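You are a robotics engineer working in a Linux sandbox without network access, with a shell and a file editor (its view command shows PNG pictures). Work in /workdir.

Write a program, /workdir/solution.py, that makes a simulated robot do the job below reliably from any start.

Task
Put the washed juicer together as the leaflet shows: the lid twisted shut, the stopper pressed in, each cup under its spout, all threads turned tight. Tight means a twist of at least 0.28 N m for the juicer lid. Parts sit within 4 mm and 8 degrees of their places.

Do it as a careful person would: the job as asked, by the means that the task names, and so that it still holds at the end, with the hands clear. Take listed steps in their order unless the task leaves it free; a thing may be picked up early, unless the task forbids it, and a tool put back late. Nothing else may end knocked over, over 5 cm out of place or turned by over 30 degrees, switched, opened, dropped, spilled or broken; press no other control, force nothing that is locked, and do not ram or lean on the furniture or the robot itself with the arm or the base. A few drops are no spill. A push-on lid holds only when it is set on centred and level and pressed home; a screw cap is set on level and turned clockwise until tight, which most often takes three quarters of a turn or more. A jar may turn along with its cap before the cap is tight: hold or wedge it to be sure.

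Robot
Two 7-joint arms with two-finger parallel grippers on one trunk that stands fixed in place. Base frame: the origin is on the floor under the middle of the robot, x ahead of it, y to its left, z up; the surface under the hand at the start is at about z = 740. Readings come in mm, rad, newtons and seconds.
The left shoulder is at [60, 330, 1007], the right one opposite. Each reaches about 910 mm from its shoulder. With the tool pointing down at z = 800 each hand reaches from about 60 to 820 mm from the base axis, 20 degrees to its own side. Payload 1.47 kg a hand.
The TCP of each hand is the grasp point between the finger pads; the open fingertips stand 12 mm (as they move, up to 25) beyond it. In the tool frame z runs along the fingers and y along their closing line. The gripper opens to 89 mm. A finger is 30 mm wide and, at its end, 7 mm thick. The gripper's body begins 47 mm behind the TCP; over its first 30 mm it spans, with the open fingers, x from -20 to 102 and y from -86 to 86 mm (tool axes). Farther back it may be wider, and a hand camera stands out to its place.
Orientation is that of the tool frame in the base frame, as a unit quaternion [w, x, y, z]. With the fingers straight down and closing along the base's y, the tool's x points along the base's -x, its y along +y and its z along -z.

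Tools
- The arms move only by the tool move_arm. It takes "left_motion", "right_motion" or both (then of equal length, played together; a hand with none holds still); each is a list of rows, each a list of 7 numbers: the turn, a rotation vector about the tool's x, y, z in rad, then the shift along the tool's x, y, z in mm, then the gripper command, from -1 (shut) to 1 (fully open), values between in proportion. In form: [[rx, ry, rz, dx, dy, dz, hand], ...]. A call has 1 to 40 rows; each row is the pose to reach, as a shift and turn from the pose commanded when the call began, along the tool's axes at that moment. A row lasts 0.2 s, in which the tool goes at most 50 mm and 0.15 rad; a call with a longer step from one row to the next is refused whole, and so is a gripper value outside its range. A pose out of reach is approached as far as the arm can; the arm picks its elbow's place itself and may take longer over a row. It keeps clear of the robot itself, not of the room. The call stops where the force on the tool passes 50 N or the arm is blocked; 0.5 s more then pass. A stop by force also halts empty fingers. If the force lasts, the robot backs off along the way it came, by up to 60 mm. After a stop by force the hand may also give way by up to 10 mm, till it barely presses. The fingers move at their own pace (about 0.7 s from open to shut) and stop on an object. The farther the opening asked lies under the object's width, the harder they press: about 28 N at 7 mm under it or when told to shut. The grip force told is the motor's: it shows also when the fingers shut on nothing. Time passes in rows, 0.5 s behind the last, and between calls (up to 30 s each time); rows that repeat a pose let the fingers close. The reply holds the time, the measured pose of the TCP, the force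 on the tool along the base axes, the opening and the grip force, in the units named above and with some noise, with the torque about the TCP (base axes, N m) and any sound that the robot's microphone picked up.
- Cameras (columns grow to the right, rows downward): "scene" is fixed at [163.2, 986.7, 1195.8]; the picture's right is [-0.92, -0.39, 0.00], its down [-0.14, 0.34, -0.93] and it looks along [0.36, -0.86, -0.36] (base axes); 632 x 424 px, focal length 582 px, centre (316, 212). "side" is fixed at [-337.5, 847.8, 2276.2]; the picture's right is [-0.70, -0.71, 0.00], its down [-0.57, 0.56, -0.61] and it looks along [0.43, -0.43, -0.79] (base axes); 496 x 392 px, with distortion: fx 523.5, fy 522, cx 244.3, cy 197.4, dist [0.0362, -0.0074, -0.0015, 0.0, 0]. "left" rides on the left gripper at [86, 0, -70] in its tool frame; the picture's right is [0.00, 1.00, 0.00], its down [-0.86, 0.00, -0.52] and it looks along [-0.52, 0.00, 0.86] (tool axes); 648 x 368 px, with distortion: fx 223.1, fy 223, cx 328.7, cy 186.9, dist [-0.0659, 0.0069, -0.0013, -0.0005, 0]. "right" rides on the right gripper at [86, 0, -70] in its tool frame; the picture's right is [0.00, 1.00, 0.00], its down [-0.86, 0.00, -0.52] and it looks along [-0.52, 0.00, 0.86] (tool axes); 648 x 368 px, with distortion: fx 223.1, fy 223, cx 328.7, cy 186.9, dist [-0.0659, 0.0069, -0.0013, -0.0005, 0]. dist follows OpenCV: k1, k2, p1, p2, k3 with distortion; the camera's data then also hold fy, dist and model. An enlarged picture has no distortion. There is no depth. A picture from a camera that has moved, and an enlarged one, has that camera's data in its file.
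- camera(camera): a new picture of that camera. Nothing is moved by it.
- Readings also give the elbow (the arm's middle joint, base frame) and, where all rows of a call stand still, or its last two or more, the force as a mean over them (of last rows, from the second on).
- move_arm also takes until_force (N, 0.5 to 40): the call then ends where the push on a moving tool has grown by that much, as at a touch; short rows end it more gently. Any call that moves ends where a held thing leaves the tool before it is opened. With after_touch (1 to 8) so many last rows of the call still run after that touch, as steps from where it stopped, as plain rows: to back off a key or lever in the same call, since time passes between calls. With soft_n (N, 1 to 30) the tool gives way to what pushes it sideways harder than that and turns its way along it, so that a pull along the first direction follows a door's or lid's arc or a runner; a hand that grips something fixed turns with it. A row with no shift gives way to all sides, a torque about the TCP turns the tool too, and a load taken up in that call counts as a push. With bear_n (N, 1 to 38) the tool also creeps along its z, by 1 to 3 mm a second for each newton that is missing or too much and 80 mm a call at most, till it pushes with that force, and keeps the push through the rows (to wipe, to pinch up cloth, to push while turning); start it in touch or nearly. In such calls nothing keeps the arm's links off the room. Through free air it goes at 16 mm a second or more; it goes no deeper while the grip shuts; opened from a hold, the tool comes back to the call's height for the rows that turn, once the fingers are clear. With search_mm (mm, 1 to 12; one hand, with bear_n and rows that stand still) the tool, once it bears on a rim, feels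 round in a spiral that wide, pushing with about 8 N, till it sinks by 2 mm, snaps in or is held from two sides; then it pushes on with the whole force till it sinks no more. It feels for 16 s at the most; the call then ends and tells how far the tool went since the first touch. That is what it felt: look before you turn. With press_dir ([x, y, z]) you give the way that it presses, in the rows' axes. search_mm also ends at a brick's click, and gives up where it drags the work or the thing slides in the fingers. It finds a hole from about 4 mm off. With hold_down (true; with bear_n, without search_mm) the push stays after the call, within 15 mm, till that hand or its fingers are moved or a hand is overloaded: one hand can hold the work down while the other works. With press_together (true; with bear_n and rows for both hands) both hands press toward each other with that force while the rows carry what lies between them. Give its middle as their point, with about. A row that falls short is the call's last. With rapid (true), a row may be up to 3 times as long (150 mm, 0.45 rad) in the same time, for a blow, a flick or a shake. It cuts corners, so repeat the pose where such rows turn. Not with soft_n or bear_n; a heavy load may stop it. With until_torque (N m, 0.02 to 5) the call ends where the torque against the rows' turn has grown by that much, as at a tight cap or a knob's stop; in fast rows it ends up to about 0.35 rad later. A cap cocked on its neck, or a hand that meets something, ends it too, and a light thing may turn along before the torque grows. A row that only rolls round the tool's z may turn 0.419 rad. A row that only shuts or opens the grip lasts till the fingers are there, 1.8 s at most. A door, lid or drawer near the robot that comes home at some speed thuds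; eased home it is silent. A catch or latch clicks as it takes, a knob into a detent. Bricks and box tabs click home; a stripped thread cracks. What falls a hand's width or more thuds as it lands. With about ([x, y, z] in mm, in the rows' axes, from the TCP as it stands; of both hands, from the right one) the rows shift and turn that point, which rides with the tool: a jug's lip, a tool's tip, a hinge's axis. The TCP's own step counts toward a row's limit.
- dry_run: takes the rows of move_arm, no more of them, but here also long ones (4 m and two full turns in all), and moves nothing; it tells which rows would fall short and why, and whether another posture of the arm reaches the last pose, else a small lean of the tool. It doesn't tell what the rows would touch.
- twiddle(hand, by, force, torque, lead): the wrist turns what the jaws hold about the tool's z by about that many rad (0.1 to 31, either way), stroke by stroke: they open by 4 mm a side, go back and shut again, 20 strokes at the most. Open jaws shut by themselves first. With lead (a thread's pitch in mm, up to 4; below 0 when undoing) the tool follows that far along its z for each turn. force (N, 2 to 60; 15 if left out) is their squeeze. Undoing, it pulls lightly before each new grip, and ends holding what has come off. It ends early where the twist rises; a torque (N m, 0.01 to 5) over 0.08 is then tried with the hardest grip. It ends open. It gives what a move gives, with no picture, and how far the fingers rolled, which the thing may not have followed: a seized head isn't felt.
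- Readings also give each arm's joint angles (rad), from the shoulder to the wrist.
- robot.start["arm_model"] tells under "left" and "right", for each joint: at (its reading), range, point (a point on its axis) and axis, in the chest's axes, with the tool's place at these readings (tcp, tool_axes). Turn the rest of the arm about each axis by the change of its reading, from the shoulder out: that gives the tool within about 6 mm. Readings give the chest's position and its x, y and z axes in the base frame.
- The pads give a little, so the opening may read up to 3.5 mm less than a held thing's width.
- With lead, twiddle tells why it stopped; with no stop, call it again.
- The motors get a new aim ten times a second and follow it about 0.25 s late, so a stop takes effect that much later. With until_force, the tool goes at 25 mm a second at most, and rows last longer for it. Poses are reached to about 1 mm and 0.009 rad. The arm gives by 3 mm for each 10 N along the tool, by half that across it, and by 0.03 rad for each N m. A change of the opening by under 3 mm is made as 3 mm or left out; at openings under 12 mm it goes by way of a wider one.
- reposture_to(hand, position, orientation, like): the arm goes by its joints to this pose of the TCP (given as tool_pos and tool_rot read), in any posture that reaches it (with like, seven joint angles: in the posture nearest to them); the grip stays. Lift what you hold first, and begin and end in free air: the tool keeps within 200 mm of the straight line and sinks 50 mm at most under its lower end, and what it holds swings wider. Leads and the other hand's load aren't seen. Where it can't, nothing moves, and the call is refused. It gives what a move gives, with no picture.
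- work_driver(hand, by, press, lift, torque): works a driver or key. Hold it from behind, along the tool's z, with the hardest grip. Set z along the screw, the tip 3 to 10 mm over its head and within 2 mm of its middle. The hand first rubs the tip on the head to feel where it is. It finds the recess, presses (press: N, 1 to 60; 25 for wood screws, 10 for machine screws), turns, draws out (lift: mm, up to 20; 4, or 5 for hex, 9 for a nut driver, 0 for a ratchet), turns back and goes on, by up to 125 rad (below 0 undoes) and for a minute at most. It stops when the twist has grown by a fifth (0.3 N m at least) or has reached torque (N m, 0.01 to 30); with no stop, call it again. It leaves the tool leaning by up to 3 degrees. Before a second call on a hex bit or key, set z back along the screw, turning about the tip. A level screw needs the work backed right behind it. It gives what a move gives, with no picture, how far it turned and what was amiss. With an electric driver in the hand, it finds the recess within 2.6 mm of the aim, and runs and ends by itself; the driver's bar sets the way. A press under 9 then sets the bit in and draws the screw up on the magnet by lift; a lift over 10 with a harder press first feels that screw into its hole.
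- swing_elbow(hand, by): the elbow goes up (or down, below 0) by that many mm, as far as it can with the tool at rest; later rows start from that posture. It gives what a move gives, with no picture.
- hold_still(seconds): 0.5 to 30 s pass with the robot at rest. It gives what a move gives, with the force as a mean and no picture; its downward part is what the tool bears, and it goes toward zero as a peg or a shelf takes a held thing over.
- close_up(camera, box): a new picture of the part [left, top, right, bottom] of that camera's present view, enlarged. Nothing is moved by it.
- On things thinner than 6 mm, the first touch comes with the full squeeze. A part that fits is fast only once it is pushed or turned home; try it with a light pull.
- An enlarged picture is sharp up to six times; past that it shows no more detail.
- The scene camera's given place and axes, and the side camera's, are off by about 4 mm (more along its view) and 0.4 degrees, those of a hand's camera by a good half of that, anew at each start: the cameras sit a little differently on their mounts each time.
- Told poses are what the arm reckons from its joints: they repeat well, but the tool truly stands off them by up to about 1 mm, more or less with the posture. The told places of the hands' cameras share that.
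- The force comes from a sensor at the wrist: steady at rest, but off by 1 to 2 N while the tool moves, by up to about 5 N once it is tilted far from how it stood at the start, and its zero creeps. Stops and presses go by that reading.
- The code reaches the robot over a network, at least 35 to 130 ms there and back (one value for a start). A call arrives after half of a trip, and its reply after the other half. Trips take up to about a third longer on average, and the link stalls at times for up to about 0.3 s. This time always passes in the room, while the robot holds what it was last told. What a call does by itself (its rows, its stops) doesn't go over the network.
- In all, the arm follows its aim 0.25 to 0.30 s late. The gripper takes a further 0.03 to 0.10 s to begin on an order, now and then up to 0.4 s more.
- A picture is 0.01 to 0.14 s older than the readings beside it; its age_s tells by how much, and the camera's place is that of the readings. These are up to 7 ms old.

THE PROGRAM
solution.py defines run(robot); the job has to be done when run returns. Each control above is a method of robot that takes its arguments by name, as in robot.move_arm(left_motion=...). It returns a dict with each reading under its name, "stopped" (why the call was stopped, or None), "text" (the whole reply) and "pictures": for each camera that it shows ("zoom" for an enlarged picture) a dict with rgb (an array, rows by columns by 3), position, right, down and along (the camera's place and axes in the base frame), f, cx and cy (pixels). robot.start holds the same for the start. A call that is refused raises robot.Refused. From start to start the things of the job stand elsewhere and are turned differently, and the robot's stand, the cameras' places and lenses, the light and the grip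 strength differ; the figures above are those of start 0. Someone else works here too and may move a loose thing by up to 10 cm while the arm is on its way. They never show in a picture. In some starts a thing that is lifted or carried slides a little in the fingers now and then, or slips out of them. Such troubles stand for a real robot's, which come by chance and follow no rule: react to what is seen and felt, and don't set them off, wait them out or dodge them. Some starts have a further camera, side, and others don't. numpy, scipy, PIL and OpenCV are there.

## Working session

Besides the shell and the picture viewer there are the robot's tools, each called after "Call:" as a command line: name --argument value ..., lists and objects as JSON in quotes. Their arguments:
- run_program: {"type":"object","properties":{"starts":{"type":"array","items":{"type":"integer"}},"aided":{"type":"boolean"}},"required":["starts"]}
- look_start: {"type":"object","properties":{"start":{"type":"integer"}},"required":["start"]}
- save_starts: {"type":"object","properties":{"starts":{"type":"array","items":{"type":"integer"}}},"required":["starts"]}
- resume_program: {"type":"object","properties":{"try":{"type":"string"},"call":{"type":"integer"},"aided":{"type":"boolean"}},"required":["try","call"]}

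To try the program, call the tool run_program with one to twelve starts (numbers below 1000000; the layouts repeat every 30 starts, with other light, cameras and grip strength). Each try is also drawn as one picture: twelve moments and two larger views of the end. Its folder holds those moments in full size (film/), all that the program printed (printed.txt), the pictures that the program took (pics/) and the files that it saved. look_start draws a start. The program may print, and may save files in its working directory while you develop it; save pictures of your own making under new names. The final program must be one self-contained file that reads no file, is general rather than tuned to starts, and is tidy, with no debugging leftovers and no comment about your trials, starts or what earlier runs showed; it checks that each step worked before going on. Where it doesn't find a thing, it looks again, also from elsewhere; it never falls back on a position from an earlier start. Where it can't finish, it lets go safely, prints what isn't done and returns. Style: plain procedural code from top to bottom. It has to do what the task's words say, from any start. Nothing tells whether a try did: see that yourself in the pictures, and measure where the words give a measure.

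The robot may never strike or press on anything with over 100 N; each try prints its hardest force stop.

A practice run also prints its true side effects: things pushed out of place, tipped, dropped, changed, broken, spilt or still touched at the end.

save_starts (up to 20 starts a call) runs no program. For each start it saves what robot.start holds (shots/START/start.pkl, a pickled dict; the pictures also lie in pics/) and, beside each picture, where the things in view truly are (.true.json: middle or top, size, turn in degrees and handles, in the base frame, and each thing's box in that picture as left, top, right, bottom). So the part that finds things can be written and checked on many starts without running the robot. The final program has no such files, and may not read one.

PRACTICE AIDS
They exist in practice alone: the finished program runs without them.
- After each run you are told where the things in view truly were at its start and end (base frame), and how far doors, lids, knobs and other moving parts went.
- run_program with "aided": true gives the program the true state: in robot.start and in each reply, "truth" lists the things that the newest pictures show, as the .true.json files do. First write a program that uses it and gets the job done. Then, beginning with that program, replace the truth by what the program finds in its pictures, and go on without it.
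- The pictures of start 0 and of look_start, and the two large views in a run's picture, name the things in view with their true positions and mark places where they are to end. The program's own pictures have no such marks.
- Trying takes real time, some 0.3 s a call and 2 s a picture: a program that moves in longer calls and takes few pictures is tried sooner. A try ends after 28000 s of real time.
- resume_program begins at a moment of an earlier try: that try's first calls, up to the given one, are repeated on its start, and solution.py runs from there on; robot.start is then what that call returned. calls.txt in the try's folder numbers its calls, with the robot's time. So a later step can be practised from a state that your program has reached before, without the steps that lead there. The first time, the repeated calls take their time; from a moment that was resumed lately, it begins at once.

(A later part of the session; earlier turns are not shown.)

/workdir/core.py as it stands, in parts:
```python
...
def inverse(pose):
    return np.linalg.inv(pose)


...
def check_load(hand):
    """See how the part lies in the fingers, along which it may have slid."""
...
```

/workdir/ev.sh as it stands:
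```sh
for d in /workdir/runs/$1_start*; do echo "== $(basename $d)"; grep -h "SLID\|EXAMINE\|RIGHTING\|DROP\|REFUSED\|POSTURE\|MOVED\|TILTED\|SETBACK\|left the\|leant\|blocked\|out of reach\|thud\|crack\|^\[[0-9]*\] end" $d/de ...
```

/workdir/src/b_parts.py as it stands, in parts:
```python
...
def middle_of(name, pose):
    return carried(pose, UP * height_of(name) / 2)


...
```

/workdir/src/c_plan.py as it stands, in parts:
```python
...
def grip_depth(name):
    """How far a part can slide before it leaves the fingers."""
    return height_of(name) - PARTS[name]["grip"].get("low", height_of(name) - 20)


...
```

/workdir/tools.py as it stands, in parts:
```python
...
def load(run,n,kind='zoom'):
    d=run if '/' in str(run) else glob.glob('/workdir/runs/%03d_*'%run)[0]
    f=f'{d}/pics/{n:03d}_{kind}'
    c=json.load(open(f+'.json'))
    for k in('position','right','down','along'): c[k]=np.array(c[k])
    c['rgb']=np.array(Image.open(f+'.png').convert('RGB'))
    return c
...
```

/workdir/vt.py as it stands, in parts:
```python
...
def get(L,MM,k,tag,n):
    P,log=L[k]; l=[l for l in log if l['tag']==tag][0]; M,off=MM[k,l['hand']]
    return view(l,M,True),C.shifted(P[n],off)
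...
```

Call:
resume_program --try "032_start27" --call 292 --aided true

```text
start 27: the program ran to its end; ended at 402 s after 12 calls; force stops 0; side effects: juicer bowl is still touched; juicer stopper is still touched; picture: runs/033_start27/film.png
truly, at the start (base frame, mm): juicer motor middle [656.0, 5.0, 825.0], turned -93.0 degrees; black pulp cup middle [488.0, 233.0, 794.0], turned -90.0 degrees; white juice cup middle [486.0, -400.0, 794.0], turned -90.0 degrees; juicing bowl middle [700.0, 325.0, 777.0], turned -90.0 degrees; orange shaft seal middle [606.0, -205.0, 748.0], turned -90.0 degrees; white wiper cage middle [708.0, -232.0, 776.0], turned -90.0 degrees; juicer strainer middle [711.0, -380.0, 782.0], turned -90.0 degrees; brown auger middle [586.0, 255.0, 784.0], turned -90.0 degrees; black hopper middle [505.0, -230.0, 765.0], turned -90.0 degrees; red pusher middle [590.0, -400.0, 790.0], turned -90.0 degrees; orange pulp gate middle [563.0, -327.0, 762.0], turned -90.0 degrees; juicer lid middle [518.0, 388.0, 798.0], turned -90.0 degrees; orange juice stopper middle [596.0, -270.0, 757.0], turned -90.0 degrees; green tray middle [608.0, -305.0, 748.0], turned -90.0 degrees; tea towel middle [200.0, -675.0, 999.0], its own corners [[416.0, -669.0, 847.0], [-3.0, -663.0, 833.0], [-12.0, -682.0, 852.0], [395.0, -691.0, 835.0]], 6% lying open
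truly, at the end (base frame, mm): juicer motor middle [656.0, 5.0, 825.0], turned -93.0 degrees; black pulp cup middle [661.0, 110.0, 800.0], turned -137.0 degrees; white juice cup middle [651.0, -99.0, 800.0], turned -18.0 degrees; juicing bowl middle [656.0, 5.0, 898.0], turned -93.0 degrees; orange shaft seal middle [657.0, 4.0, 881.0], turned -78.0 degrees; white wiper cage middle [708.0, -232.0, 776.0], turned -90.0 degrees; juicer strainer middle [711.0, -380.0, 782.0], turned -90.0 degrees; brown auger middle [586.0, 255.0, 784.0], turned -90.0 degrees; black hopper middle [505.0, -230.0, 765.0], turned -90.0 degrees; red pusher middle [590.0, -400.0, 790.0], turned -90.0 degrees; orange pulp gate middle [563.0, -327.0, 762.0], turned -90.0 degrees; juicer lid middle [518.0, 388.0, 798.0], turned -90.0 degrees; orange juice stopper middle [651.0, -93.0, 905.0], turned -64.0 degrees; green tray middle [608.0, -305.0, 748.0], turned -90.0 degrees; blue tray middle [608.0, 325.0, 746.0], turned -90.0 degrees; juicer leaflet middle [908.0, 294.0, 873.0], turned -92.0 degrees
start [661.1, -87.2, 944.2] [-0.3, 0.2, 0.7] [-0.06, -0.02, 0.01] L [-1.7, 1.0, 15.1] ['stopped in row 13 (right hand): the force on the tool change'] [([656.0, 5.0, 898.0], 0), ([650.0, -93.0, 906.0], 0)]
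[{'name': 'orange juice stopper', 'centre': [650.0, -93.0, 906.0], 'size': [22.0, 22.0, 26.0], 'yaw': -64.0, 'tilt': 0, 'foot_top_z': [893.0, 919.0]}]
[[ 0.89  0.44  0.08]
 [ 0.44 -0.9   0.04]
 [ 0.09  0.   -1.  ]]
press 3 [661.1, -87.1, 944.2] [-0.2, 0.1, 3.1] [-0.06, -0.02, 0.01] L [-1.6, 1.2, 14.9] [] [([656.0, 5.0, 898.0], 0), ([650.0, -93.0, 906.0], 0)]
press 8 [661.6, -87.0, 944.1] [-0.6, -0.2, 7.3] [-0.06, 0.05, 0.0] L [-1.2, 0.5, 14.7] [] [([656.0, 4.0, 898.0], 0), ([651.0, -93.0, 906.0], 0)]
press 14 [662.4, -86.9, 943.7] [-1.8, -0.8, 13.7] [-0.13, 0.15, 0.01] L [-1.7, 1.3, 16.1] [] [([656.0, 4.0, 898.0], 0), ([651.0, -93.0, 906.0], 3)]
press 20 [662.4, -86.9, 942.9] [-4.1, -1.4, 19.9] [-0.2, 0.29, 0.01] L [-1.4, 1.0, 15.8] ['heard: snap'] [([656.0, 4.0, 898.0], 0), ([651.0, -93.0, 905.0], 2)]
press 26 [662.6, -86.9, 942.8] [-8.5, -3.7, 26.5] [-0.26, 0.48, 0.03] L [-0.9, 1.0, 15.5] [] [([656.0, 4.0, 898.0], 0), ([651.0, -93.0, 905.0], 2)]
press 32 [662.6, -86.9, 942.8] [-9.2, -3.9, 31.9] [-0.29, 0.53, 0.01] L [-0.5, 0.9, 15.3] [] [([656.0, 4.0, 898.0], 0), ([651.0, -93.0, 905.0], 2)]
give [662.3, -87.0, 942.9] [-2.3, -1.5, 30.4] [-0.19, 0.34, 0.02] L [-1.2, 1.0, 15.5] [] [([656.0, 5.0, 898.0], 0), ([651.0, -93.0, 905.0], 2)]
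give [662.3, -87.0, 942.9] [-2.3, -1.5, 30.9] [-0.2, 0.35, 0.01] L [-1.1, 0.7, 15.7] [] [([656.0, 5.0, 898.0], 0), ([651.0, -93.0, 905.0], 2)]
give [661.4, -87.7, 943.0] [-1.5, -0.6, 29.5] [-0.25, 0.33, 0.0] L [-1.1, 1.0, 15.5] [] [([656.0, 5.0, 898.0], 0), ([651.0, -93.0, 905.0], 0)]
give [661.4, -87.7, 943.0] [-1.7, -1.1, 29.7] [-0.19, 0.31, 0.0] L [-1.1, 1.1, 15.7] [] [([656.0, 5.0, 898.0], 0), ([651.0, -93.0, 905.0], 0)]
```

```bash
cd /workdir && cat > solution.py <<'E'
import numpy as np
from scipy.spatial.transform import Rotation as R
np.set_printoptions(precision=2,suppress=True)
def run(robot):
    r=robot.start
    def show(tag,r):
        t=[t for t in r.get('truth',[]) if 'stopper' in t['name']]
        print(tag,r['right_tool_pos'],r['right_force'],r['right_ft_torque'],[l[:40] for l in r['text'].split('\n') if 'heard' in l or 'stopped' in l],[(x['centre'],x['tilt']) for x in t])
    w,x,y,z=r['right_tool_rot']; A=R.from_quat([x,y,z,w]).as_matrix()
    down=-A[2]
    def again():
        r=robot.move_arm(right_motion=[[0,0,0,*(-down*k),-1] for k in (20,40)])
        w,x,y,z=r['right_tool_rot']; B=R.from_quat([x,y,z,w]).as_matrix()
        for _ in range(3):
            r=robot.move_arm(right_motion=[[0,0,0,*(B.T@(np.array([661.1,-87.2,950])-r['right_tool_pos'])),-1]])
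        r=robot.move_arm(right_motion=[[0,0,0,*(down*k),-1] for k in range(1,14)],until_force=3); show('touch',r)
    r=robot.move_arm(right_motion=[[0,0,0,0,0,0,-1]]*8,bear_n=26,press_dir=down.tolist()); show('plain 26',r)
    for k in range(3):
        F=np.array(r['right_force'])*(1,1,0)
        r=robot.move_arm(right_motion=[[0,0,0,*(A.T@F*0.3),-1]]*3); show('give',r)
    again()
    r=robot.move_arm(right_motion=[[0,0,0,0,0,0,-1]]*12,bear_n=26,soft_n=1,press_dir=down.tolist()); show('soft 26',r)
    again()
E
```

```text
(no output)
```

Call:
resume_program --try "032_start27" --call 292 --aided true

```text
start 27: the program ran to its end; ended at 407 s after 15 calls; force stops 0; side effects: juicer bowl is still touched; picture: runs/034_start27/film.png
truly, at the start (base frame, mm): juicer motor middle [656.0, 5.0, 825.0], turned -93.0 degrees; black pulp cup middle [488.0, 233.0, 794.0], turned -90.0 degrees; white juice cup middle [486.0, -400.0, 794.0], turned -90.0 degrees; juicing bowl middle [700.0, 325.0, 777.0], turned -90.0 degrees; orange shaft seal middle [606.0, -205.0, 748.0], turned -90.0 degrees; white wiper cage middle [708.0, -232.0, 776.0], turned -90.0 degrees; juicer strainer middle [711.0, -380.0, 782.0], turned -90.0 degrees; brown auger middle [586.0, 255.0, 784.0], turned -90.0 degrees; black hopper middle [505.0, -230.0, 765.0], turned -90.0 degrees; red pusher middle [590.0, -400.0, 790.0], turned -90.0 degrees; orange pulp gate middle [563.0, -327.0, 762.0], turned -90.0 degrees; juicer lid middle [518.0, 388.0, 798.0], turned -90.0 degrees; orange juice stopper middle [596.0, -270.0, 757.0], turned -90.0 degrees; green tray middle [608.0, -305.0, 748.0], turned -90.0 degrees; tea towel middle [200.0, -675.0, 999.0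], its own corners [[416.0, -669.0, 847.0], [-3.0, -663.0, 833.0], [-12.0, -682.0, 852.0], [395.0, -691.0, 835.0]], 6% lying open
truly, at the end (base frame, mm): juicer motor middle [656.0, 5.0, 825.0], turned -93.0 degrees; black pulp cup middle [661.0, 110.0, 800.0], turned -137.0 degrees; white juice cup middle [651.0, -99.0, 800.0], turned -18.0 degrees; juicing bowl middle [656.0, 4.0, 898.0], turned -95.0 degrees; orange shaft seal middle [656.0, 4.0, 881.0], turned -80.0 degrees; white wiper cage middle [708.0, -232.0, 776.0], turned -90.0 degrees; juicer strainer middle [711.0, -380.0, 782.0], turned -90.0 degrees; brown auger middle [586.0, 255.0, 784.0], turned -90.0 degrees; black hopper middle [505.0, -230.0, 765.0], turned -90.0 degrees; red pusher middle [590.0, -400.0, 790.0], turned -90.0 degrees; orange pulp gate middle [563.0, -327.0, 762.0], turned -90.0 degrees; juicer lid middle [518.0, 388.0, 798.0], turned -90.0 degrees; orange juice stopper middle [648.0, -94.0, 905.0], turned -65.0 degrees; green tray middle [608.0, -305.0, 748.0], turned -90.0 degrees; blue tray middle [608.0, 325.0, 746.0], turned -90.0 degrees; juicer leaflet middle [908.0, 294.0, 873.0], turned -92.0 degrees
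plain 26 [663.2, -86.3, 943.5] [-4.8, -1.8, 26.3] [-0.23, 0.4, 0.01] [] [([651.0, -93.0, 905.0], 7)]
give [662.0, -86.9, 942.8] [-5.6, -2.3, 25.6] [-0.19, 0.37, 0.01] ['heard: snap'] [([651.0, -93.0, 905.0], 3)]
give [661.7, -87.2, 942.7] [-1.3, -1.1, 24.6] [-0.2, 0.27, 0.01] [] [([651.0, -93.0, 905.0], 1)]
give [661.7, -87.2, 942.7] [-0.8, -0.9, 24.5] [-0.21, 0.31, 0.01] [] [([651.0, -93.0, 905.0], 1)]
touch [660.8, -87.3, 942.8] [-0.3, 0.1, 0.5] [-0.03, -0.04, 0.02] ['stopped in row 10 (right hand): the forc'] [([648.0, -94.0, 905.0], 0)]
soft 26 [662.3, -86.6, 942.2] [0.5, 0.8, 26.0] [-0.19, 0.29, 0.0] [] [([649.0, -94.0, 905.0], 0)]
touch [660.9, -87.2, 942.2] [-0.2, 0.0, 0.5] [-0.05, -0.02, 0.01] ['stopped in row 12 (right hand): the forc'] [([648.0, -94.0, 905.0], 0)]
```

```bash
cd /workdir && for s in 032_start*; do :; done; for d in runs/032_start* runs/020_start11 runs/020_start13; do echo -n "$(basename $d): "; awk '/=====/{p=index($0,"===== auger")} p' $d/dev.txt | grep "plan \|feel_way<take\|feel_way<insert.*3}\|left the\|bear<" | sed 's/\[[0-9]*\] //; s/feel_way<take<fit_part [a-z]* {[^}]*}//; s/feel_way<insert<fit_part [a-z]* {[^}]*}//; s/bear<insert<fit_part [a-z]* {[^}]*}/B/; s/F \[.*//; s/heading//; s/plan//; s/ cost.*//' | tr '\n' '|' | cut -c1-330; echo; done; diff <(sed -n '/^def grasp_in_part/,/^def grip_depth/p' src_v1/c_plan.py) <(sed -n '/^def grasp_in_part/,/^def grip_depth/p' src/c_plan.py)
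```

```text
032_start11:  left  -16 tilt 0 turn 0| left  -17 tilt 0 turn 0| tcp 836.0 |follow<move<take left {} foot 777.1 | left  -10 tilt 0 turn 0| left  -10 tilt 0 turn 0| left  -12 tilt 0 turn 0| tcp 836.3 | foot 886.4 | left  15 tilt 0 turn 330|

032_start13:  left  -30 tilt 5 turn 0| left  -32 tilt 5 turn 0| tcp 837.2 |follow<move<take left {} foot 777.2 | left  -29 tilt 5 turn 0| left  -29 tilt 5 turn 0| left  -30 tilt 5 turn 0| tcp 837.8 | foot 886.7 | left  0 tilt 5 turn 330|

032_start17:  left  -30 tilt 5 turn 0| left  -32 tilt 5 turn 0| tcp 837.1 | foot 906.1 |B foot 886.0 | left  15 tilt 5 turn 300|

032_start22:  left  1 tilt 0 turn 0| left  -12 tilt 0 turn 0| tcp 835.4 | foot 888.3 |B foot 887.9 | left  30 tilt 0 turn 300|

032_start23:  left  -17 tilt 0 turn 0| left  -18 tilt 0 turn 0| tcp 835.9 | foot 906.4 |B foot 885.8 | left  15 tilt 0 turn 315|

032_start24:  left  -30 tilt 0 turn 0| left  -31 tilt 0 turn 0| tcp 835.3 | foot 906.5 |B foot 886.5 | left  0 tilt 0 turn 330|

032_start25:  left  -16 tilt 0 turn 0| left  -17 tilt 0 turn 0| tcp 836.1 | foot 906.7 |B foot 886.3 | left  15 tilt 0 turn 315|

032_start26:  left  -12 tilt 0 turn 0| left  -2 tilt 0 turn 0| tcp 835.9 | foot 907.3 |B foot 900.0 |B foot 895.7 |B foot 891.8 |B foot 891.9 | foot 907.0 |B foot 885.8 | left  30 tilt 0 turn 300|

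032_start27:  left  -31 tilt 10 turn 0| left  -32 tilt 10 turn 0| tcp 838.5 | foot 899.4 |B foot 898.7 |B foot 898.7 |B foot 898.5 |B foot 898.5 | foot 898.9 |B foot 898.9 |SLID auger tool frame [-2.8  0.6 -1.   1. ] base [-3.  -0.5  0.2] z 951.0 bear<insert<fit_part|B foot 899.0 |B foot 899.0 |B foot 899.0 | foot 899.3 |B foot 899.3 |B foot

032_start28:  left  -5 tilt 0 turn 0| left  -8 tilt 0 turn 0| tcp 838.4 | foot 888.6 | left  30 tilt 0 turn 315|

032_start29:  left  -12 tilt 0 turn 0| left  -14 tilt 0 turn 0| tcp 836.5 | foot 886.6 | left  15 tilt 0 turn 315|

032_start8:  left  -1 tilt 0 turn 0| left  -4 tilt 0 turn 0| tcp 836.8 | foot 907.4 |B foot 901.8 |B foot 894.6 |B foot 891.3 |B foot 891.0 | left  30 tilt 0 turn 300|

020_start11:  left  -3 tilt 0 turn 0| left  -2 tilt 0 turn 0| tcp 834.7 | foot 893.5 |B foot 885.9 |

020_start13:  left  -31 tilt 5 turn 0| left  -32 tilt 5 turn 0| tcp 836.4 | foot 885.9 |

12,13c12,14
<         low = grip["low"] - 14 * sin
<         corner = (-15 * cos + (height_of(name) - low) * sin / cos / 2, side * grip["wall"], low)
---
>         depth = grip_depth(name) + 6 * sin
>         back, ahead = depth * sin / cos, cos * min(30, depth / max(sin, 0.01))
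>         corner = ((back - ahead) / 2, side * grip["wall"], height_of(name) - depth)
15c16
<         corner = (-max(15 * cos - 25 * sin, 4), 0, grip["low"])
---
>         corner = (max(min(25 * sin - 15 * cos, -4), 12 - 30 * cos), 0, grip["low"])
```

```bash
cd /workdir && awk '/=====/{p=index($0,"===== auger")} p' runs/032_start27/dev.txt | grep "check_load\|find_stack" | head -24 | cut -c1-170; for d in runs/032_start*; do echo -n "$(basename $d) "; grep -c "check_load.*mark" $d/dev.txt; done | tr '\n' ' '
```

```text
[481] #152 check_load auger mark 0.37 chg [ 0.1 -0.2 -0.   0.   0.   0. ] err [ 0.1  0.7 -0.6] yaw -2.2 lean 0.4
[481] #153 check_load auger mark 0.36 chg [-1.1 -0.2 -2.2  0.   0.6  0. ] err [-0.4  1.1 -2.8] yaw -2.1 lean 1.0
[481] #154 check_load auger mark 0.21 chg [-2.5 -0.2 -1.5  0.  -0.2  0. ] err [-1.8  2.  -7.6] yaw -2.2 lean 0.2
[481] #155 check_load auger mark 0.20 chg [-3.9 -0.2 -1.1  0.  -0.9  0. ] err [ -3.1   2.8 -12.2] yaw -2.1 lean 0.5
[482] #156 find_stack motor mark 0.49 chg [ 0.6  1.   0.   0.   0.  -0.4] err [ 1.2  0.2 -0.3] yaw -0.7 lean 0.0
[483] #157 find_stack motor mark 0.33 chg [-0.2  0.4  0.   0.   0.  -0. ] err [ 1.   0.6 -0.3] yaw -0.7 lean 0.0
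[487] #158 check_load auger mark 0.37 chg [ 0.1 -0.  -0.1  0.   0.2  0. ] err [ 0.6  0.1 -1. ] yaw -2.7 lean 0.3
[487] #159 check_load auger mark 0.36 chg [-1.1 -0.1 -2.3  0.   0.6 -0. ] err [-0.1  0.7 -3. ] yaw -2.7 lean 0.5
[487] #160 check_load auger mark 0.29 chg [-5.3 -0.1 -2.5 -0.  -1.3  0. ] err [-4.7  3.8 -7.4] yaw -2.7 lean 1.5
[487] #161 check_load auger mark 0.43 chg [-8.5 -0.  -3.3  0.  -1.8  0. ] err [ -7.5   5.6 -11.2] yaw -2.7 lean 1.9
[505] #162 check_load auger mark 0.42 chg [ 0.3  0.1  0.2 -0.  -1.  -0. ] err [ -7.4   5.  -10.8] yaw -2.8 lean 1.2
[505] #163 check_load auger mark 0.41 chg [-1.7 -0.  -1.   0.  -2.1  0. ] err [ -9.8   6.8 -13.8] yaw -2.8 lean 2.2
[505] #164 check_load auger mark 0.41 chg [-3.3 -0.1 -2.3  0.  -2.3  0. ] err [-11.3   7.8 -16.8] yaw -2.8 lean 2.5
[505] #165 check_load auger mark 0.23 chg [-6.1 -0.1 -2.2  0.  -1.9  0. ] err [-12.7   8.8 -21.5] yaw -2.8 lean 2.0
[506] #166 find_stack motor mark 0.48 chg [-0.8  0.2  0.   0.   0.  -0.1] err [ 0.4  0.4 -0.3] yaw -0.8 lean 0.0
[507] #167 find_stack motor mark 0.25 chg [-0.3  0.   0.   0.   0.  -0. ] err [ 0.1  0.5 -0.3] yaw -0.8 lean 0.0
[512] #168 check_load auger mark 0.41 chg [ 0.5 -0.   0.1 -0.  -1.1  0. ] err [ -7.    5.6 -10.5] yaw -2.7 lean 1.4
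[512] #169 check_load auger mark 0.42 chg [-1.6 -0.1 -0.9  0.  -2.2  0. ] err [ -9.4   7.4 -13.8] yaw -2.7 lean 2.4
[512] #170 check_load auger mark 0.41 chg [-2.9 -0.1 -2.9  0.  -2.2  0. ] err [-10.5   8.1 -16.1] yaw -2.7 lean 2.4
[512] #171 check_load auger mark 0.23 chg [-5.9  0.1 -1.8 -0.  -1.7 -0. ] err [-12.    8.9 -21.9] yaw -2.7 lean 1.9
[529] #172 check_load auger mark 0.50 chg [ 0.6  0.   0.2 -0.  -0.6 -0. ] err [ -7.5   5.8 -10.7] yaw -2.7 lean 0.6
[529] #173 check_load auger mark 0.49 chg [-1.3 -0.  -0.7  0.  -1.9  0. ] err [-10.    7.5 -14. ] yaw -2.7 lean 1.9
[529] #174 check_load auger mark 0.47 chg [-2.7 -0.  -2.4 -0.  -2.   0. ] err [-11.1   8.2 -16.7] yaw -2.7 lean 1.9
[529] #175 check_load auger mark 0.24 chg [-5.8  0.1 -1.7 -0.  -1.3 -0. ] err [-12.5   9.1 -22.2] yaw -2.7 lean 1.3
032_start11 149 032_start13 138 032_start17 138 032_start22 138 032_start23 138 032_start24 138 032_start25 150 032_start26 146 032_start27 162 032_start28 138 032_start29 138 032_start8 138 
```

```bash
cd /workdir && cat vt.py | head -30; cat > t16.py <<'E'
import pickle,glob,numpy as np,itertools,core as C
from scipy.spatial.transform import Rotation as Rot
G=[]
for f in sorted(glob.glob('runs/0[23]*_start*/log.pkl')):
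    if f[5:8] in('028','029','024'): continue
    try: D=pickle.load(open(f,'rb'))
    except Exception as e: continue
    fits=[x for x in D['fits'] if x['who']=='check_load']
    for vid,g in itertools.groupby(fits,key=lambda x:x['ids'][-1]):
        g=list(g); n=list(g[0]['model'])[0]; L=D['log'][vid]; T=L['truth'].get(n)
        t=[t for t in L['raw'] or [] if __import__('truthlib').NAMES.get(t['name'])==n]
        if not t: continue
        rows=[]
        for k,x in enumerate(g):
            P=x['F']@x['model'][n]; e=C.middle_of(n,P)-t[0]['centre']
            d=C.inverse(x['pose'])@x['F']; ch=np.r_[d[:3,3],Rot.from_matrix(d[:3,:3]).as_rotvec(degrees=True)]
            tot=C.inverse(g[0]['pose'])@x['F']
            rows.append(dict(mark=x['mark'],err=e,ch=ch,spread=np.array(x['spread']),k=k,wide=x['a']==(15000,),tot=tot[:3,3]))
        G.append(dict(run=f[5:-8],name=n,vid=vid,rows=rows,prior=C.middle_of(n,g[0]['pose']@g[0]['model'][n])-t[0]['centre']))
pickle.dump(G,open('loadfits.pkl','wb')); print(len(G))
E
python t16.py; p(){ awk -v a="===== $2" '/=====/{p=index($0,a)} p' runs/$1/dev.txt | grep -v "load_on\|plan " | sed "s/; the commanded pose.*//; s/<fit_part//" | cut -c1-${3:-200}; }; p 032_start25 bowl 250 | head -44
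```

```text
import pickle,glob,numpy as np,cv2,tools,core as C,time
from PIL import Image
np.set_printoptions(precision=2,suppress=True,linewidth=190)
def logs(pat='runs/01[34]_*'):
    return {f.split('/')[-2]:pickle.load(open(f,'rb')) for f in sorted(glob.glob('/workdir/'+pat+'/log.pkl'))}
from scipy.spatial.transform import Rotation as Rot
NOM=C.frame(C.CAMERA_PLACE,C.CAMERA_AXES)
def view(l,mount=None,fromtool=True):
    C.world['mount']={l['hand']:NOM if mount is None else NOM@mount}
    r={}
    for h in C.HANDS:
        T=l['tool'][h]; x,y,z,w=Rot.from_matrix(T[:3,:3]).as_quat(); r[h+'_tool_pos']=T[:3,3]; r[h+'_tool_rot']=[w,x,y,z]; r[h+'_opening']=l['opening'][h]
    C.world['reading']=r
    v=C.make_view(l["hand"],l["pic"],l.get("dist",200)); v['rgb']=l['pic']['rgb'].astype(np.float32)
    return v
def six(T): return np.r_[T[:3,3],Rot.from_matrix(T[:3,:3]).as_rotvec(degrees=True)]
def overlay(v,model,pose,others={},gain=1.5,txt=None):
    rgb=v['rgb'] if 'rgb' in v else np.clip(v['image']**2-6,0,255)
    im=np.clip(255*(rgb/255.)**(1/gain),0,255).astype(np.uint8).copy()
    e,p=C.features(v,model,pose,others)
    if len(e):
        aim,w=C.match_edges(v,e,pose,0.8); ok=np.abs(w).sum(1)>0
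        for u,o in zip(C.project(v,e[:,:3],pose),ok):
            a,b=int(round(u[0])),int(round(u[1])); im[b:b+2,a:a+2]=(0,255,0) if o else (255,0,255)
    if txt: cv2.putText(im,txt,(3,14),0,0.5,(255,255,0),1)
    return im
def setup(log):
    C.world['table']=740.
    C.world['worktop']={h:C.worktop_colour([view(l) for l in log if l['tag']=='survey' and l['hand']==h]) for h in C.HANDS}
def rectv(v,T,z,xr,yr,s,gain=1.8,step=10,cyl=None):
655
[154] ===== bowl t=202 wall 255
[162] #54 sight bowl mark 0.61 chg [ 2.  -3.1 -0.6  0.   0.   0.2] err [-0.4 -0.1 -0.4] yaw 0.1 lean 0.0
[162] #55 sight bowl mark 0.44 chg [-2.1  2.9 -0.3  0.   0.   3.1] err [-0.3 -0.  -0.1] yaw -176.9 lean 0.0
[167] #56 take bowl mark 0.55 chg [ 0.2 -0.2 -0.   0.   0.   0.3] err [-0.2 -0.3 -0.4] yaw 0.4 lean 0.0
[171] feel_way<take left {'until_force': 6} tcp 809.2 F [-0.3  0.2  0. ] Tz 0.00 op 19.6 
[178] #57 check_load bowl mark 0.53 chg [ 0.1  0.5 -0.3  0.3 -0.4  0.6] err [ 0.1 -1.4  0.3] yaw 0.3 lean 0.5
[178] #58 check_load bowl mark 0.53 chg [ 0.1  0.5 -4.2  0.3 -0.4  0.6] err [ 0.1 -1.3  0.2] yaw 0.3 lean 0.5
[178] #59 check_load bowl mark 0.38 chg [-1.6 -0.3 -2.9 -1.7 -1.5 -0.2] err [-1.5 -1.5 -3.1] yaw 1.0 lean 2.4
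[178] #60 check_load bowl mark 0.36 chg [-0.4  0.  -1.8 -3.2 -2.6  0.2] err [-1.6 -2.7 -6.6] yaw 0.6 lean 4.2
[178] #61 check_load bowl mark 0.24 chg [-0.3 -0.1 -2.7 -3.7 -1.6  1.6] err [-2.2 -2.7 -9.2] yaw -0.8 lean 4.2
[178] #62 check_load bowl mark 0.17 chg [-1.6  0.  -3.1 -1.2 -1.1  1. ] err [ -2.5  -1.4 -15.5] yaw -0.1 lean 1.7
[179] #63 find_stack motor mark 0.72 chg [-1.1 -1.   0.   0.   0.   0.1] err [-0.7 -0.3  0.2] yaw 0.2 lean 0.0
[180] #64 find_stack motor mark 0.74 chg [ 0.4 -0.3  0.   0.   0.   0. ] err [-0.3 -0.6  0.2] yaw 0.2 lean 0.0
[183] #65 check_load bowl mark 0.52 chg [-0.1  0.1 -0.1  0.1  0.  -0.1] err [-0.4 -0.8  0.1] yaw 0.4 lean 0.2
[183] #66 check_load bowl mark 0.52 chg [-0.1  0.1 -4.   0.1  0.  -0.1] err [-0.4 -0.8  0.1] yaw 0.4 lean 0.3
[183] #67 check_load bowl mark 0.41 chg [ 0.2 -0.7 -5.1 -1.2 -1.2 -0.2] err [-0.7 -0.8 -1.5] yaw 0.5 lean 2.0
[183] #68 check_load bowl mark 0.35 chg [-1.1  0.5 -3.2 -2.8 -0.6 -0.2] err [-1.8 -2.8 -5.8] yaw 0.5 lean 3.1
[183] #69 check_load bowl mark 0.25 chg [-1.2  0.2 -3.2 -3.5 -0.4  0.7] err [-2.8 -2.6 -9.1] yaw -0.5 lean 3.7
[183] #70 check_load bowl mark 0.17 chg [ 0.1 -0.5 -2.9 -1.2  0.2  1. ] err [ -1.2  -1.  -15.7] yaw -0.7 lean 1.4
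[186] feel_way<insert left {'until_force': 3} foot 874.4 F [-0.7  0.2 -1.6] Tz 0.01 op 4.5 stopped in row 30 (left hand): touch
[187] bear<insert left {'bear_n': 8, 'search_mm': 4} foot 870.8 F [-1.1 -1.4  6.3] Tz -0.07 op 4.5 the left tool went since the first touch: [-0.9, 4.9, -6.3]
[188] bear<insert left {'bear_n': 4, 'until_torque': 0.1} foot 870.8 F [ 0.2 -0.6 -1.6] Tz -0.07 op 4.5 stopped in row 5 (left hand): the torque grew by the amount asked
[189] bear<insert left {'bear_n': 4, 'until_torque': 0.1} foot 870.9 F [ 0.9 -0.7 -1.3] Tz 0.08 op 4.5 stopped in row 14 (left hand): the torque grew by the amount asked
[190] SLID bowl tool frame [ 2.1 -1.   2.   4. ] base [ 2.2  0.5 -2.1] z 902.0 bear<insert
[190] bear<insert left {'bear_n': 4, 'until_torque': 0.1} foot 870.9 F [-0.1 -0.6 -0.7] Tz 0.10 op 4.5 stopped in row 10 (left hand): the torque grew by the amount asked
[192] MOVED motor [-2.  5.  0.] to [588.  17. 740.] tilt 0 last seen at call 191 during bowl follow<move
[192] MOVED black cup [-2.  5.  0.] to [577. 122. 750.] tilt 0 last seen at call 191 during bowl follow<move
[192] MOVED white cup [-2.  5.  0.] to [600. -87. 750.] tilt 0 last seen at call 191 during bowl follow<move
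[195] #71 check_load bowl mark 0.44 chg [ 0.9 -0.2  0.   0.3  1.9 -1.4] err [2.7 0.1 1.8] yaw -1.4 lean 1.7
[195] #72 check_load bowl mark 0.47 chg [-0.5 -0.4 -1.4 -0.7  1.9 -1.9] err [ 1.7 -0.1  0.2] yaw -1.0 lean 1.9
[195] #73 check_load bowl mark 0.43 chg [-0.9  0.2 -4.1 -1.   2.  -2. ] err [ 1.4 -0.8 -0.7] yaw -0.8 lean 2.1
[195] #74 check_load bowl mark 0.37 chg [-0.8 -0.1 -2.8 -2.8  0.5 -2. ] err [ 0.5 -1.5 -4.3] yaw -0.9 lean 3.1
[195] #75 check_load bowl mark 0.35 chg [ 0.8 -0.2 -4.4 -3.7  0.1 -1.6] err [ 1.5 -2.  -5.8] yaw -1.4 lean 3.9
[195] #76 check_load bowl mark 0.28 chg [-0.1  0.3 -4.2 -4.4 -1.1 -0.8] err [-1.  -2.5 -9.1] yaw -2.2 lean 4.9
[196] #77 find_stack motor mark 0.72 chg [-1.5  6.3  0.   0.   0.  -0. ] err [-0.4  0.6  0.2] yaw 0.1 lean 0.0
[197] #78 find_stack motor mark 0.74 chg [ 0.4 -0.2  0.   0.   0.  -0. ] err [0.  0.4 0.2] yaw 0.1 lean 0.0
[200] #79 check_load bowl mark 0.46 chg [-0.3  0.   0.   0.2  0.2 -0.2] err [ 2.5 -0.5  1.7] yaw -0.9 lean 0.4
[200] #80 check_load bowl mark 0.53 chg [-4.  -0.1 -1.6 -0.7  1.4 -1.4] err [ 0.6 -0.5  0.3] yaw 0.4 lean 1.6
[200] #81 check_load bowl mark 0.46 chg [-2.7 -0.3 -3.9 -1.5  0.2 -1. ] err [ 0.9 -0.9 -0.7] yaw 0.0 lean 1.3
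[200] #82 check_load bowl mark 0.37 chg [-2.4  0.5 -1.5 -3.6 -1.  -0.9] err [-0.1 -2.7 -5. ] yaw -0.2 lean 3.6
[200] #83 check_load bowl mark 0.37 chg [-3.3  0.2 -4.8 -3.8 -0.5 -1.1] err [-0.4 -2.4 -5.4] yaw 0.1 lean 3.7
[200] #84 check_load bowl mark 0.16 chg [-2.8 -0.1 -0.9 -0.7  0.2  1.6] err [ -2.1  -0.4 -16.4] yaw -2.7 lean 0.6
[205] feel_way<insert left {'until_force': 3} foot 871.6 F [-0.5  0.4 -2. ] Tz 0.00 op 4.5 stopped in row 32 (left hand): touch
[206] bear<insert left {'bear_n': 8, 'search_mm': 4} foot 864.9 F [3.1 4.7 3.5] Tz 0.00 op 4.5 the left tool went since the first touch: [0.7, -2.2, 0.0]
```

```bash
cd /workdir && cat > t17.py <<'E'
import pickle,numpy as np,collections,core as C
np.set_printoptions(precision=1,suppress=True,linewidth=200)
G=pickle.load(open('loadfits.pkl','rb'))
def ev(rule,show=False):
    E=[]
    for g in G:
        r=max(g['rows'],key=lambda r:rule(g,r)); e=np.linalg.norm(r['err']); E.append(e)
        if show and e>3: print(g['run'],g['name'],g['vid'],'prior',g['prior'],'pick',r['k'],r['err'],'|',[(round(x['mark'],2),round(float(np.linalg.norm(x['err'])),1),round(float(((x['ch']/x['spread'])**2).sum()))) for x in g['rows']])
    E=np.array(E); return np.round([E.mean(),(E>2).sum(),(E>3).sum(),(E>5).sum(),E.max()],2)
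base=lambda g,r:r['mark']-0.05*(r['k']>0)
print(ev(base,True))
for w in (0.001,0.002,0.004,0.008):
    print('maha',w,ev(lambda g,r:base(g,r)-w*((r['ch']/r['spread'])**2).sum()))
for w in (0.002,0.004,0.008,0.012):
  for c in (0.05,0.03,0.0):
    print('dist',w,c,ev(lambda g,r:r['mark']-c*(r['k']>0)-w*np.linalg.norm(r['tot'])), 'rel',ev(lambda g,r:r['mark']-c*(r['k']>0)-w*15/C.grip_depth(g['name'])*np.linalg.norm(r['tot'])))
E
python t17.py
```

```text
020_start10 hopper 96 prior [ 3.2 -1.5  0.3] pick 0 [ 2.4 -1.7 -1.1] | [(np.float64(0.68), 3.1, 1), (np.float64(0.7), 5.7, 1), (np.float64(0.63), 9.7, 2), (np.float64(0.49), 14.6, 1), (np.float64(0.44), 18.9, 4)]
020_start13 seal 44 prior [ 1.3 -0.7 -4.1] pick 0 [-1.1 -1.8 -3.5] | [(np.float64(0.33), 4.2, 3), (np.float64(0.33), 7.9, 0)]
020_start13 seal 47 prior [-1.5 -2.8 -3.7] pick 0 [-2.1 -2.8 -3.6] | [(np.float64(0.44), 5.0, 0), (np.float64(0.39), 7.5, 3)]
020_start15 cage 64 prior [ 2.3 -2.9  1.1] pick 0 [ 1.4 -2.5  1. ] | [(np.float64(0.68), 3.1, 2), (np.float64(0.68), 3.2, 6), (np.float64(0.64), 4.0, 14)]
020_start17 auger 80 prior [-0.5 -0.3  4. ] pick 0 [ 1.5 -1.3  3.9] | [(np.float64(0.4), 4.4, 2), (np.float64(0.4), 0.6, 0), (np.float64(0.39), 1.9, 2), (np.float64(0.24), 6.7, 3)]
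020_start17 auger 83 prior [ 1.9 -0.6  4.3] pick 0 [ 2.3 -0.8  4.3] | [(np.float64(0.39), 5.0, 0), (np.float64(0.42), 1.8, 1), (np.float64(0.43), 1.8, 5), (np.float64(0.29), 5.2, 9)]
020_start18 hopper 102 prior [ 1.9 -1.9 -0.8] pick 0 [ 1.5 -2.  -1.9] | [(np.float64(0.71), 3.1, 2), (np.float64(0.69), 5.3, 2), (np.float64(0.59), 9.7, 2), (np.float64(0.54), 16.1, 4), (np.float64(0.51), 19.2, 4)]
020_start20 strainer 75 prior [ 5.4 12.4  8.6] pick 2 [ 1.   5.  -1.6] | [(np.float64(0.26), 10.5, 12), (np.float64(0.28), 8.6, 7), (np.float64(0.39), 5.4, 13)]
026_start22 gate 56 prior [0.1 0.5 3.3] pick 0 [2.  0.5 3.2] | [(np.float64(0.38), 3.8, 2), (np.float64(0.39), 0.7, 0), (np.float64(0.35), 4.4, 1), (np.float64(0.31), 8.5, 2), (np.float64(0.25), 9.9, 2)]
026_start22 gate 59 prior [2.3 0.2 3.7] pick 0 [3.  0.3 3.6] | [(np.float64(0.5), 4.7, 0), (np.float64(0.54), 1.5, 1), (np.float64(0.47), 3.5, 3), (np.float64(0.42), 7.5, 5)]
026_start28 seal 45 prior [-0.7 -2.7  1.7] pick 0 [-0.8 -2.5  1.7] | [(np.float64(0.35), 3.2, 0), (np.float64(0.37), 3.5, 3), (np.float64(0.39), 5.4, 0)]
031_start13 gate 75 prior [-0.2  0.2  5. ] pick 2 [-0.1  1.6 -3.1] | [(np.float64(0.37), 6.1, 3), (np.float64(0.48), 1.3, 1), (np.float64(0.49), 3.5, 2), (np.float64(0.48), 8.4, 4)]
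031_start13 gate 78 prior [-0.4  1.6 -3.6] pick 0 [-0.5  1.6 -3.6] | [(np.float64(0.5), 3.9, 0), (np.float64(0.48), 7.1, 2), (np.float64(0.41), 12.3, 3), (np.float64(0.42), 15.6, 3)]
032_start11 hopper 112 prior [-1.9  0.5  3.3] pick 0 [-2.7  0.9  1.2] | [(np.float64(0.69), 3.1, 2), (np.float64(0.72), 1.8, 1), (np.float64(0.71), 3.5, 2), (np.float64(0.64), 7.5, 2), (np.float64(0.52), 12.9, 3)]
032_start11 hopper 115 prior [-2.9  0.5  2.3] pick 0 [-2.8  0.4  2.2] | [(np.float64(0.69), 3.6, 0), (np.float64(0.72), 2.0, 1), (np.float64(0.7), 3.2, 3), (np.float64(0.61), 7.2, 5), (np.float64(0.54), 12.0, 7)]
032_start22 cage 64 prior [-0.4  0.7 -4. ] pick 0 [-3.1 -0.2 -2.8] | [(np.float64(0.52), 4.2, 6), (np.float64(0.57), 2.0, 21), (np.float64(0.4), 9.4, 9), (np.float64(0.37), 10.7, 18), (np.float64(0.22), 16.5, 9)]
032_start22 cage 67 prior [-3.6 -0.1 -3.9] pick 0 [-3.1 -0.4 -2.7] | [(np.float64(0.63), 4.1, 5), (np.float64(0.67), 3.1, 17), (np.float64(0.39), 10.2, 3), (np.float64(0.36), 12.3, 7), (np.float64(0.26), 17.3, 5)]
032_start24 gate 68 prior [-0.5 -0.   3.7] pick 0 [-0.2 -0.9  4.1] | [(np.float64(0.63), 4.2, 0), (np.float64(0.6), 1.0, 1), (np.float64(0.4), 4.9, 1), (np.float64(0.37), 9.6, 1)]
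032_start24 gate 71 prior [-0.5 -0.8  4.5] pick 0 [-0.4 -0.8  4.7] | [(np.float64(0.62), 4.7, 0), (np.float64(0.61), 1.4, 1), (np.float64(0.42), 4.6, 1), (np.float64(0.35), 9.3, 2)]
032_start24 pusher 116 prior [-1.6 -0.7 12.2] pick 2 [0.9 1.  4. ] | [(np.float64(0.34), 12.5, 4), (np.float64(0.36), 7.7, 3), (np.float64(0.41), 4.2, 2), (np.float64(0.41), 2.2, 4), (np.float64(0.41), 1.5, 10), (np.float64(0.38), 7.5, 1), (np.float64(0.36), 12.1, 0)]
032_start24 pusher 119 prior [1.  0.7 3.4] pick 0 [0.9 0.6 3.2] | [(np.float64(0.4), 3.3, 0), (np.float64(0.41), 1.6, 2), (np.float64(0.33), 4.5, 1), (np.float64(0.34), 8.4, 1), (np.float64(0.34), 12.1, 3), (np.float64(0.31), 16.6, 4), (np.float64(0.23), 19.8, 5)]
032_start25 bowl 40 prior [-0.7  0.3  2.1] pick 0 [2.7 0.1 1.8] | [(np.float64(0.44), 3.3, 3), (np.float64(0.47), 1.7, 4), (np.float64(0.43), 1.7, 10), (np.float64(0.37), 4.6, 8), (np.float64(0.35), 6.4, 14), (np.float64(0.28), 9.6, 16)]
032_start25 gate 64 prior [1.7 0.5 3.2] pick 0 [1.6 0.2 3.3] | [(np.float64(0.46), 3.7, 1), (np.float64(0.45), 2.1, 1), (np.float64(0.44), 5.6, 2), (np.float64(0.33), 10.4, 1)]
032_start25 gate 67 prior [ 0.4 -1.3  3.9] pick 0 [ 0.3 -1.3  3.8] | [(np.float64(0.51), 4.1, 0), (np.float64(0.5), 0.5, 1), (np.float64(0.48), 4.2, 4), (np.float64(0.45), 9.4, 3)]
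032_start27 auger 87 prior [ 0.3  0.2 -0.5] pick 3 [ -7.5   5.6 -10.7] | [(np.float64(0.37), 0.8, 0), (np.float64(0.36), 2.6, 2), (np.float64(0.29), 9.2, 9), (np.float64(0.43), 14.3, 17)]
032_start27 auger 88 prior [ -6.7   4.7 -10.8] pick 0 [ -7.4   5.  -10.8] | [(np.float64(0.42), 14.0, 1), (np.float64(0.41), 18.3, 3), (np.float64(0.41), 21.7, 6), (np.float64(0.23), 26.5, 8)]
032_start27 auger 91 prior [ -6.4   5.2 -11.2] pick 0 [ -7.    5.6 -11. ] | [(np.float64(0.41), 14.2, 1), (np.float64(0.42), 18.7, 3), (np.float64(0.41), 21.3, 6), (np.float64(0.23), 26.9, 7)]
032_start27 auger 92 prior [ -7.4   5.8 -10.7] pick 0 [ -7.5   5.8 -10.7] | [(np.float64(0.5), 14.3, 0), (np.float64(0.49), 18.8, 2), (np.float64(0.47), 21.6, 5), (np.float64(0.24), 27.1, 6)]
032_start27 auger 95 prior [ -6.9   4.8 -11.9] pick 0 [ -7.2   5.  -11.9] | [(np.float64(0.43), 14.7, 0), (np.float64(0.46), 19.1, 2), (np.float64(0.42), 22.1, 5), (np.float64(0.28), 26.8, 8)]
032_start28 auger 83 prior [ 0.2 -1.3  2.1] pick 0 [ 1.4 -1.3  2.4] | [(np.float64(0.45), 3.0, 1), (np.float64(0.3), 1.4, 1), (np.float64(0.19), 4.4, 6), (np.float64(0.24), 9.1, 5)]
032_start28 lid 88 prior [-1.2  0.   2.7] pick 0 [-0.9 -0.3  3.2] | [(np.float64(0.53), 3.3, 1), (np.float64(0.53), 3.1, 7), (np.float64(0.28), 4.8, 1), (np.float64(0.26), 8.9, 1), (np.float64(0.19), 14.2, 2), (np.float64(0.19), 17.5, 1), (np.float64(0.19), 21.0, 1), (np.float64(0.18), 26.3, 2), (np.float64(0.16), 29.7, 1)]
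032_start28 lid 91 prior [ 0.  -0.9  3. ] pick 0 [-0.1 -0.9  3. ] | [(np.float64(0.61), 3.1, 0), (np.float64(0.62), 2.7, 4), (np.float64(0.41), 3.9, 2), (np.float64(0.33), 8.3, 1), (np.float64(0.31), 12.4, 2), (np.float64(0.26), 17.2, 1), (np.float64(0.26), 20.7, 0), (np.float64(0.25), 25.9, 1), (np.float64(0.24), 29.9, 5)]
[  1.5 113.   32.    6.   14.8]
maha 0.001 [  1.5 112.   31.    5.   14.8]
maha 0.002 [  1.5 115.   32.    5.   14.8]
maha 0.004 [  1.5 116.   34.    5.   14.8]
maha 0.008 [  1.5 115.   33.    5.   14.8]
dist 0.002 0.05 [  1.5 112.   30.    5.   14.8] rel [  1.5 111.   30.    5.   14.8]
dist 0.002 0.03 [  1.4 108.   28.    5.   14.8] rel [  1.4 109.   29.    5.   14.8]
dist 0.002 0.0 [  1.7 171.   66.   12.   19.1] rel [  1.7 168.   63.   11.   19.1]
dist 0.004 0.05 [  1.5 113.   31.    6.   14.8] rel [  1.5 112.   30.    5.   14.8]
dist 0.004 0.03 [  1.4 108.   28.    5.   14.8] rel [  1.4 109.   29.    5.   14.8]
dist 0.004 0.0 [  1.7 162.   61.   11.   19.1] rel [  1.6 148.   46.    7.   19.1]
dist 0.008 0.05 [  1.6 117.   34.    7.   37.8] rel [  1.5 115.   32.    6.   14.8]
dist 0.008 0.03 [  1.5 111.   31.    7.   37.8] rel [  1.4 109.   29.    5.   14.8]
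dist 0.008 0.0 [  1.5 132.   40.    6.   19.1] rel [  1.5 122.   30.    5.   19.1]
dist 0.012 0.05 [  1.6 118.   36.    9.   37.8] rel [  1.5 115.   33.    6.   14.8]
dist 0.012 0.03 [  1.6 115.   34.    9.   37.8] rel [  1.4 109.   30.    5.   14.8]
dist 0.012 0.0 [  1.6 113.   30.    9.   37.8] rel [  1.5 116.   31.    5.   14.8]
```

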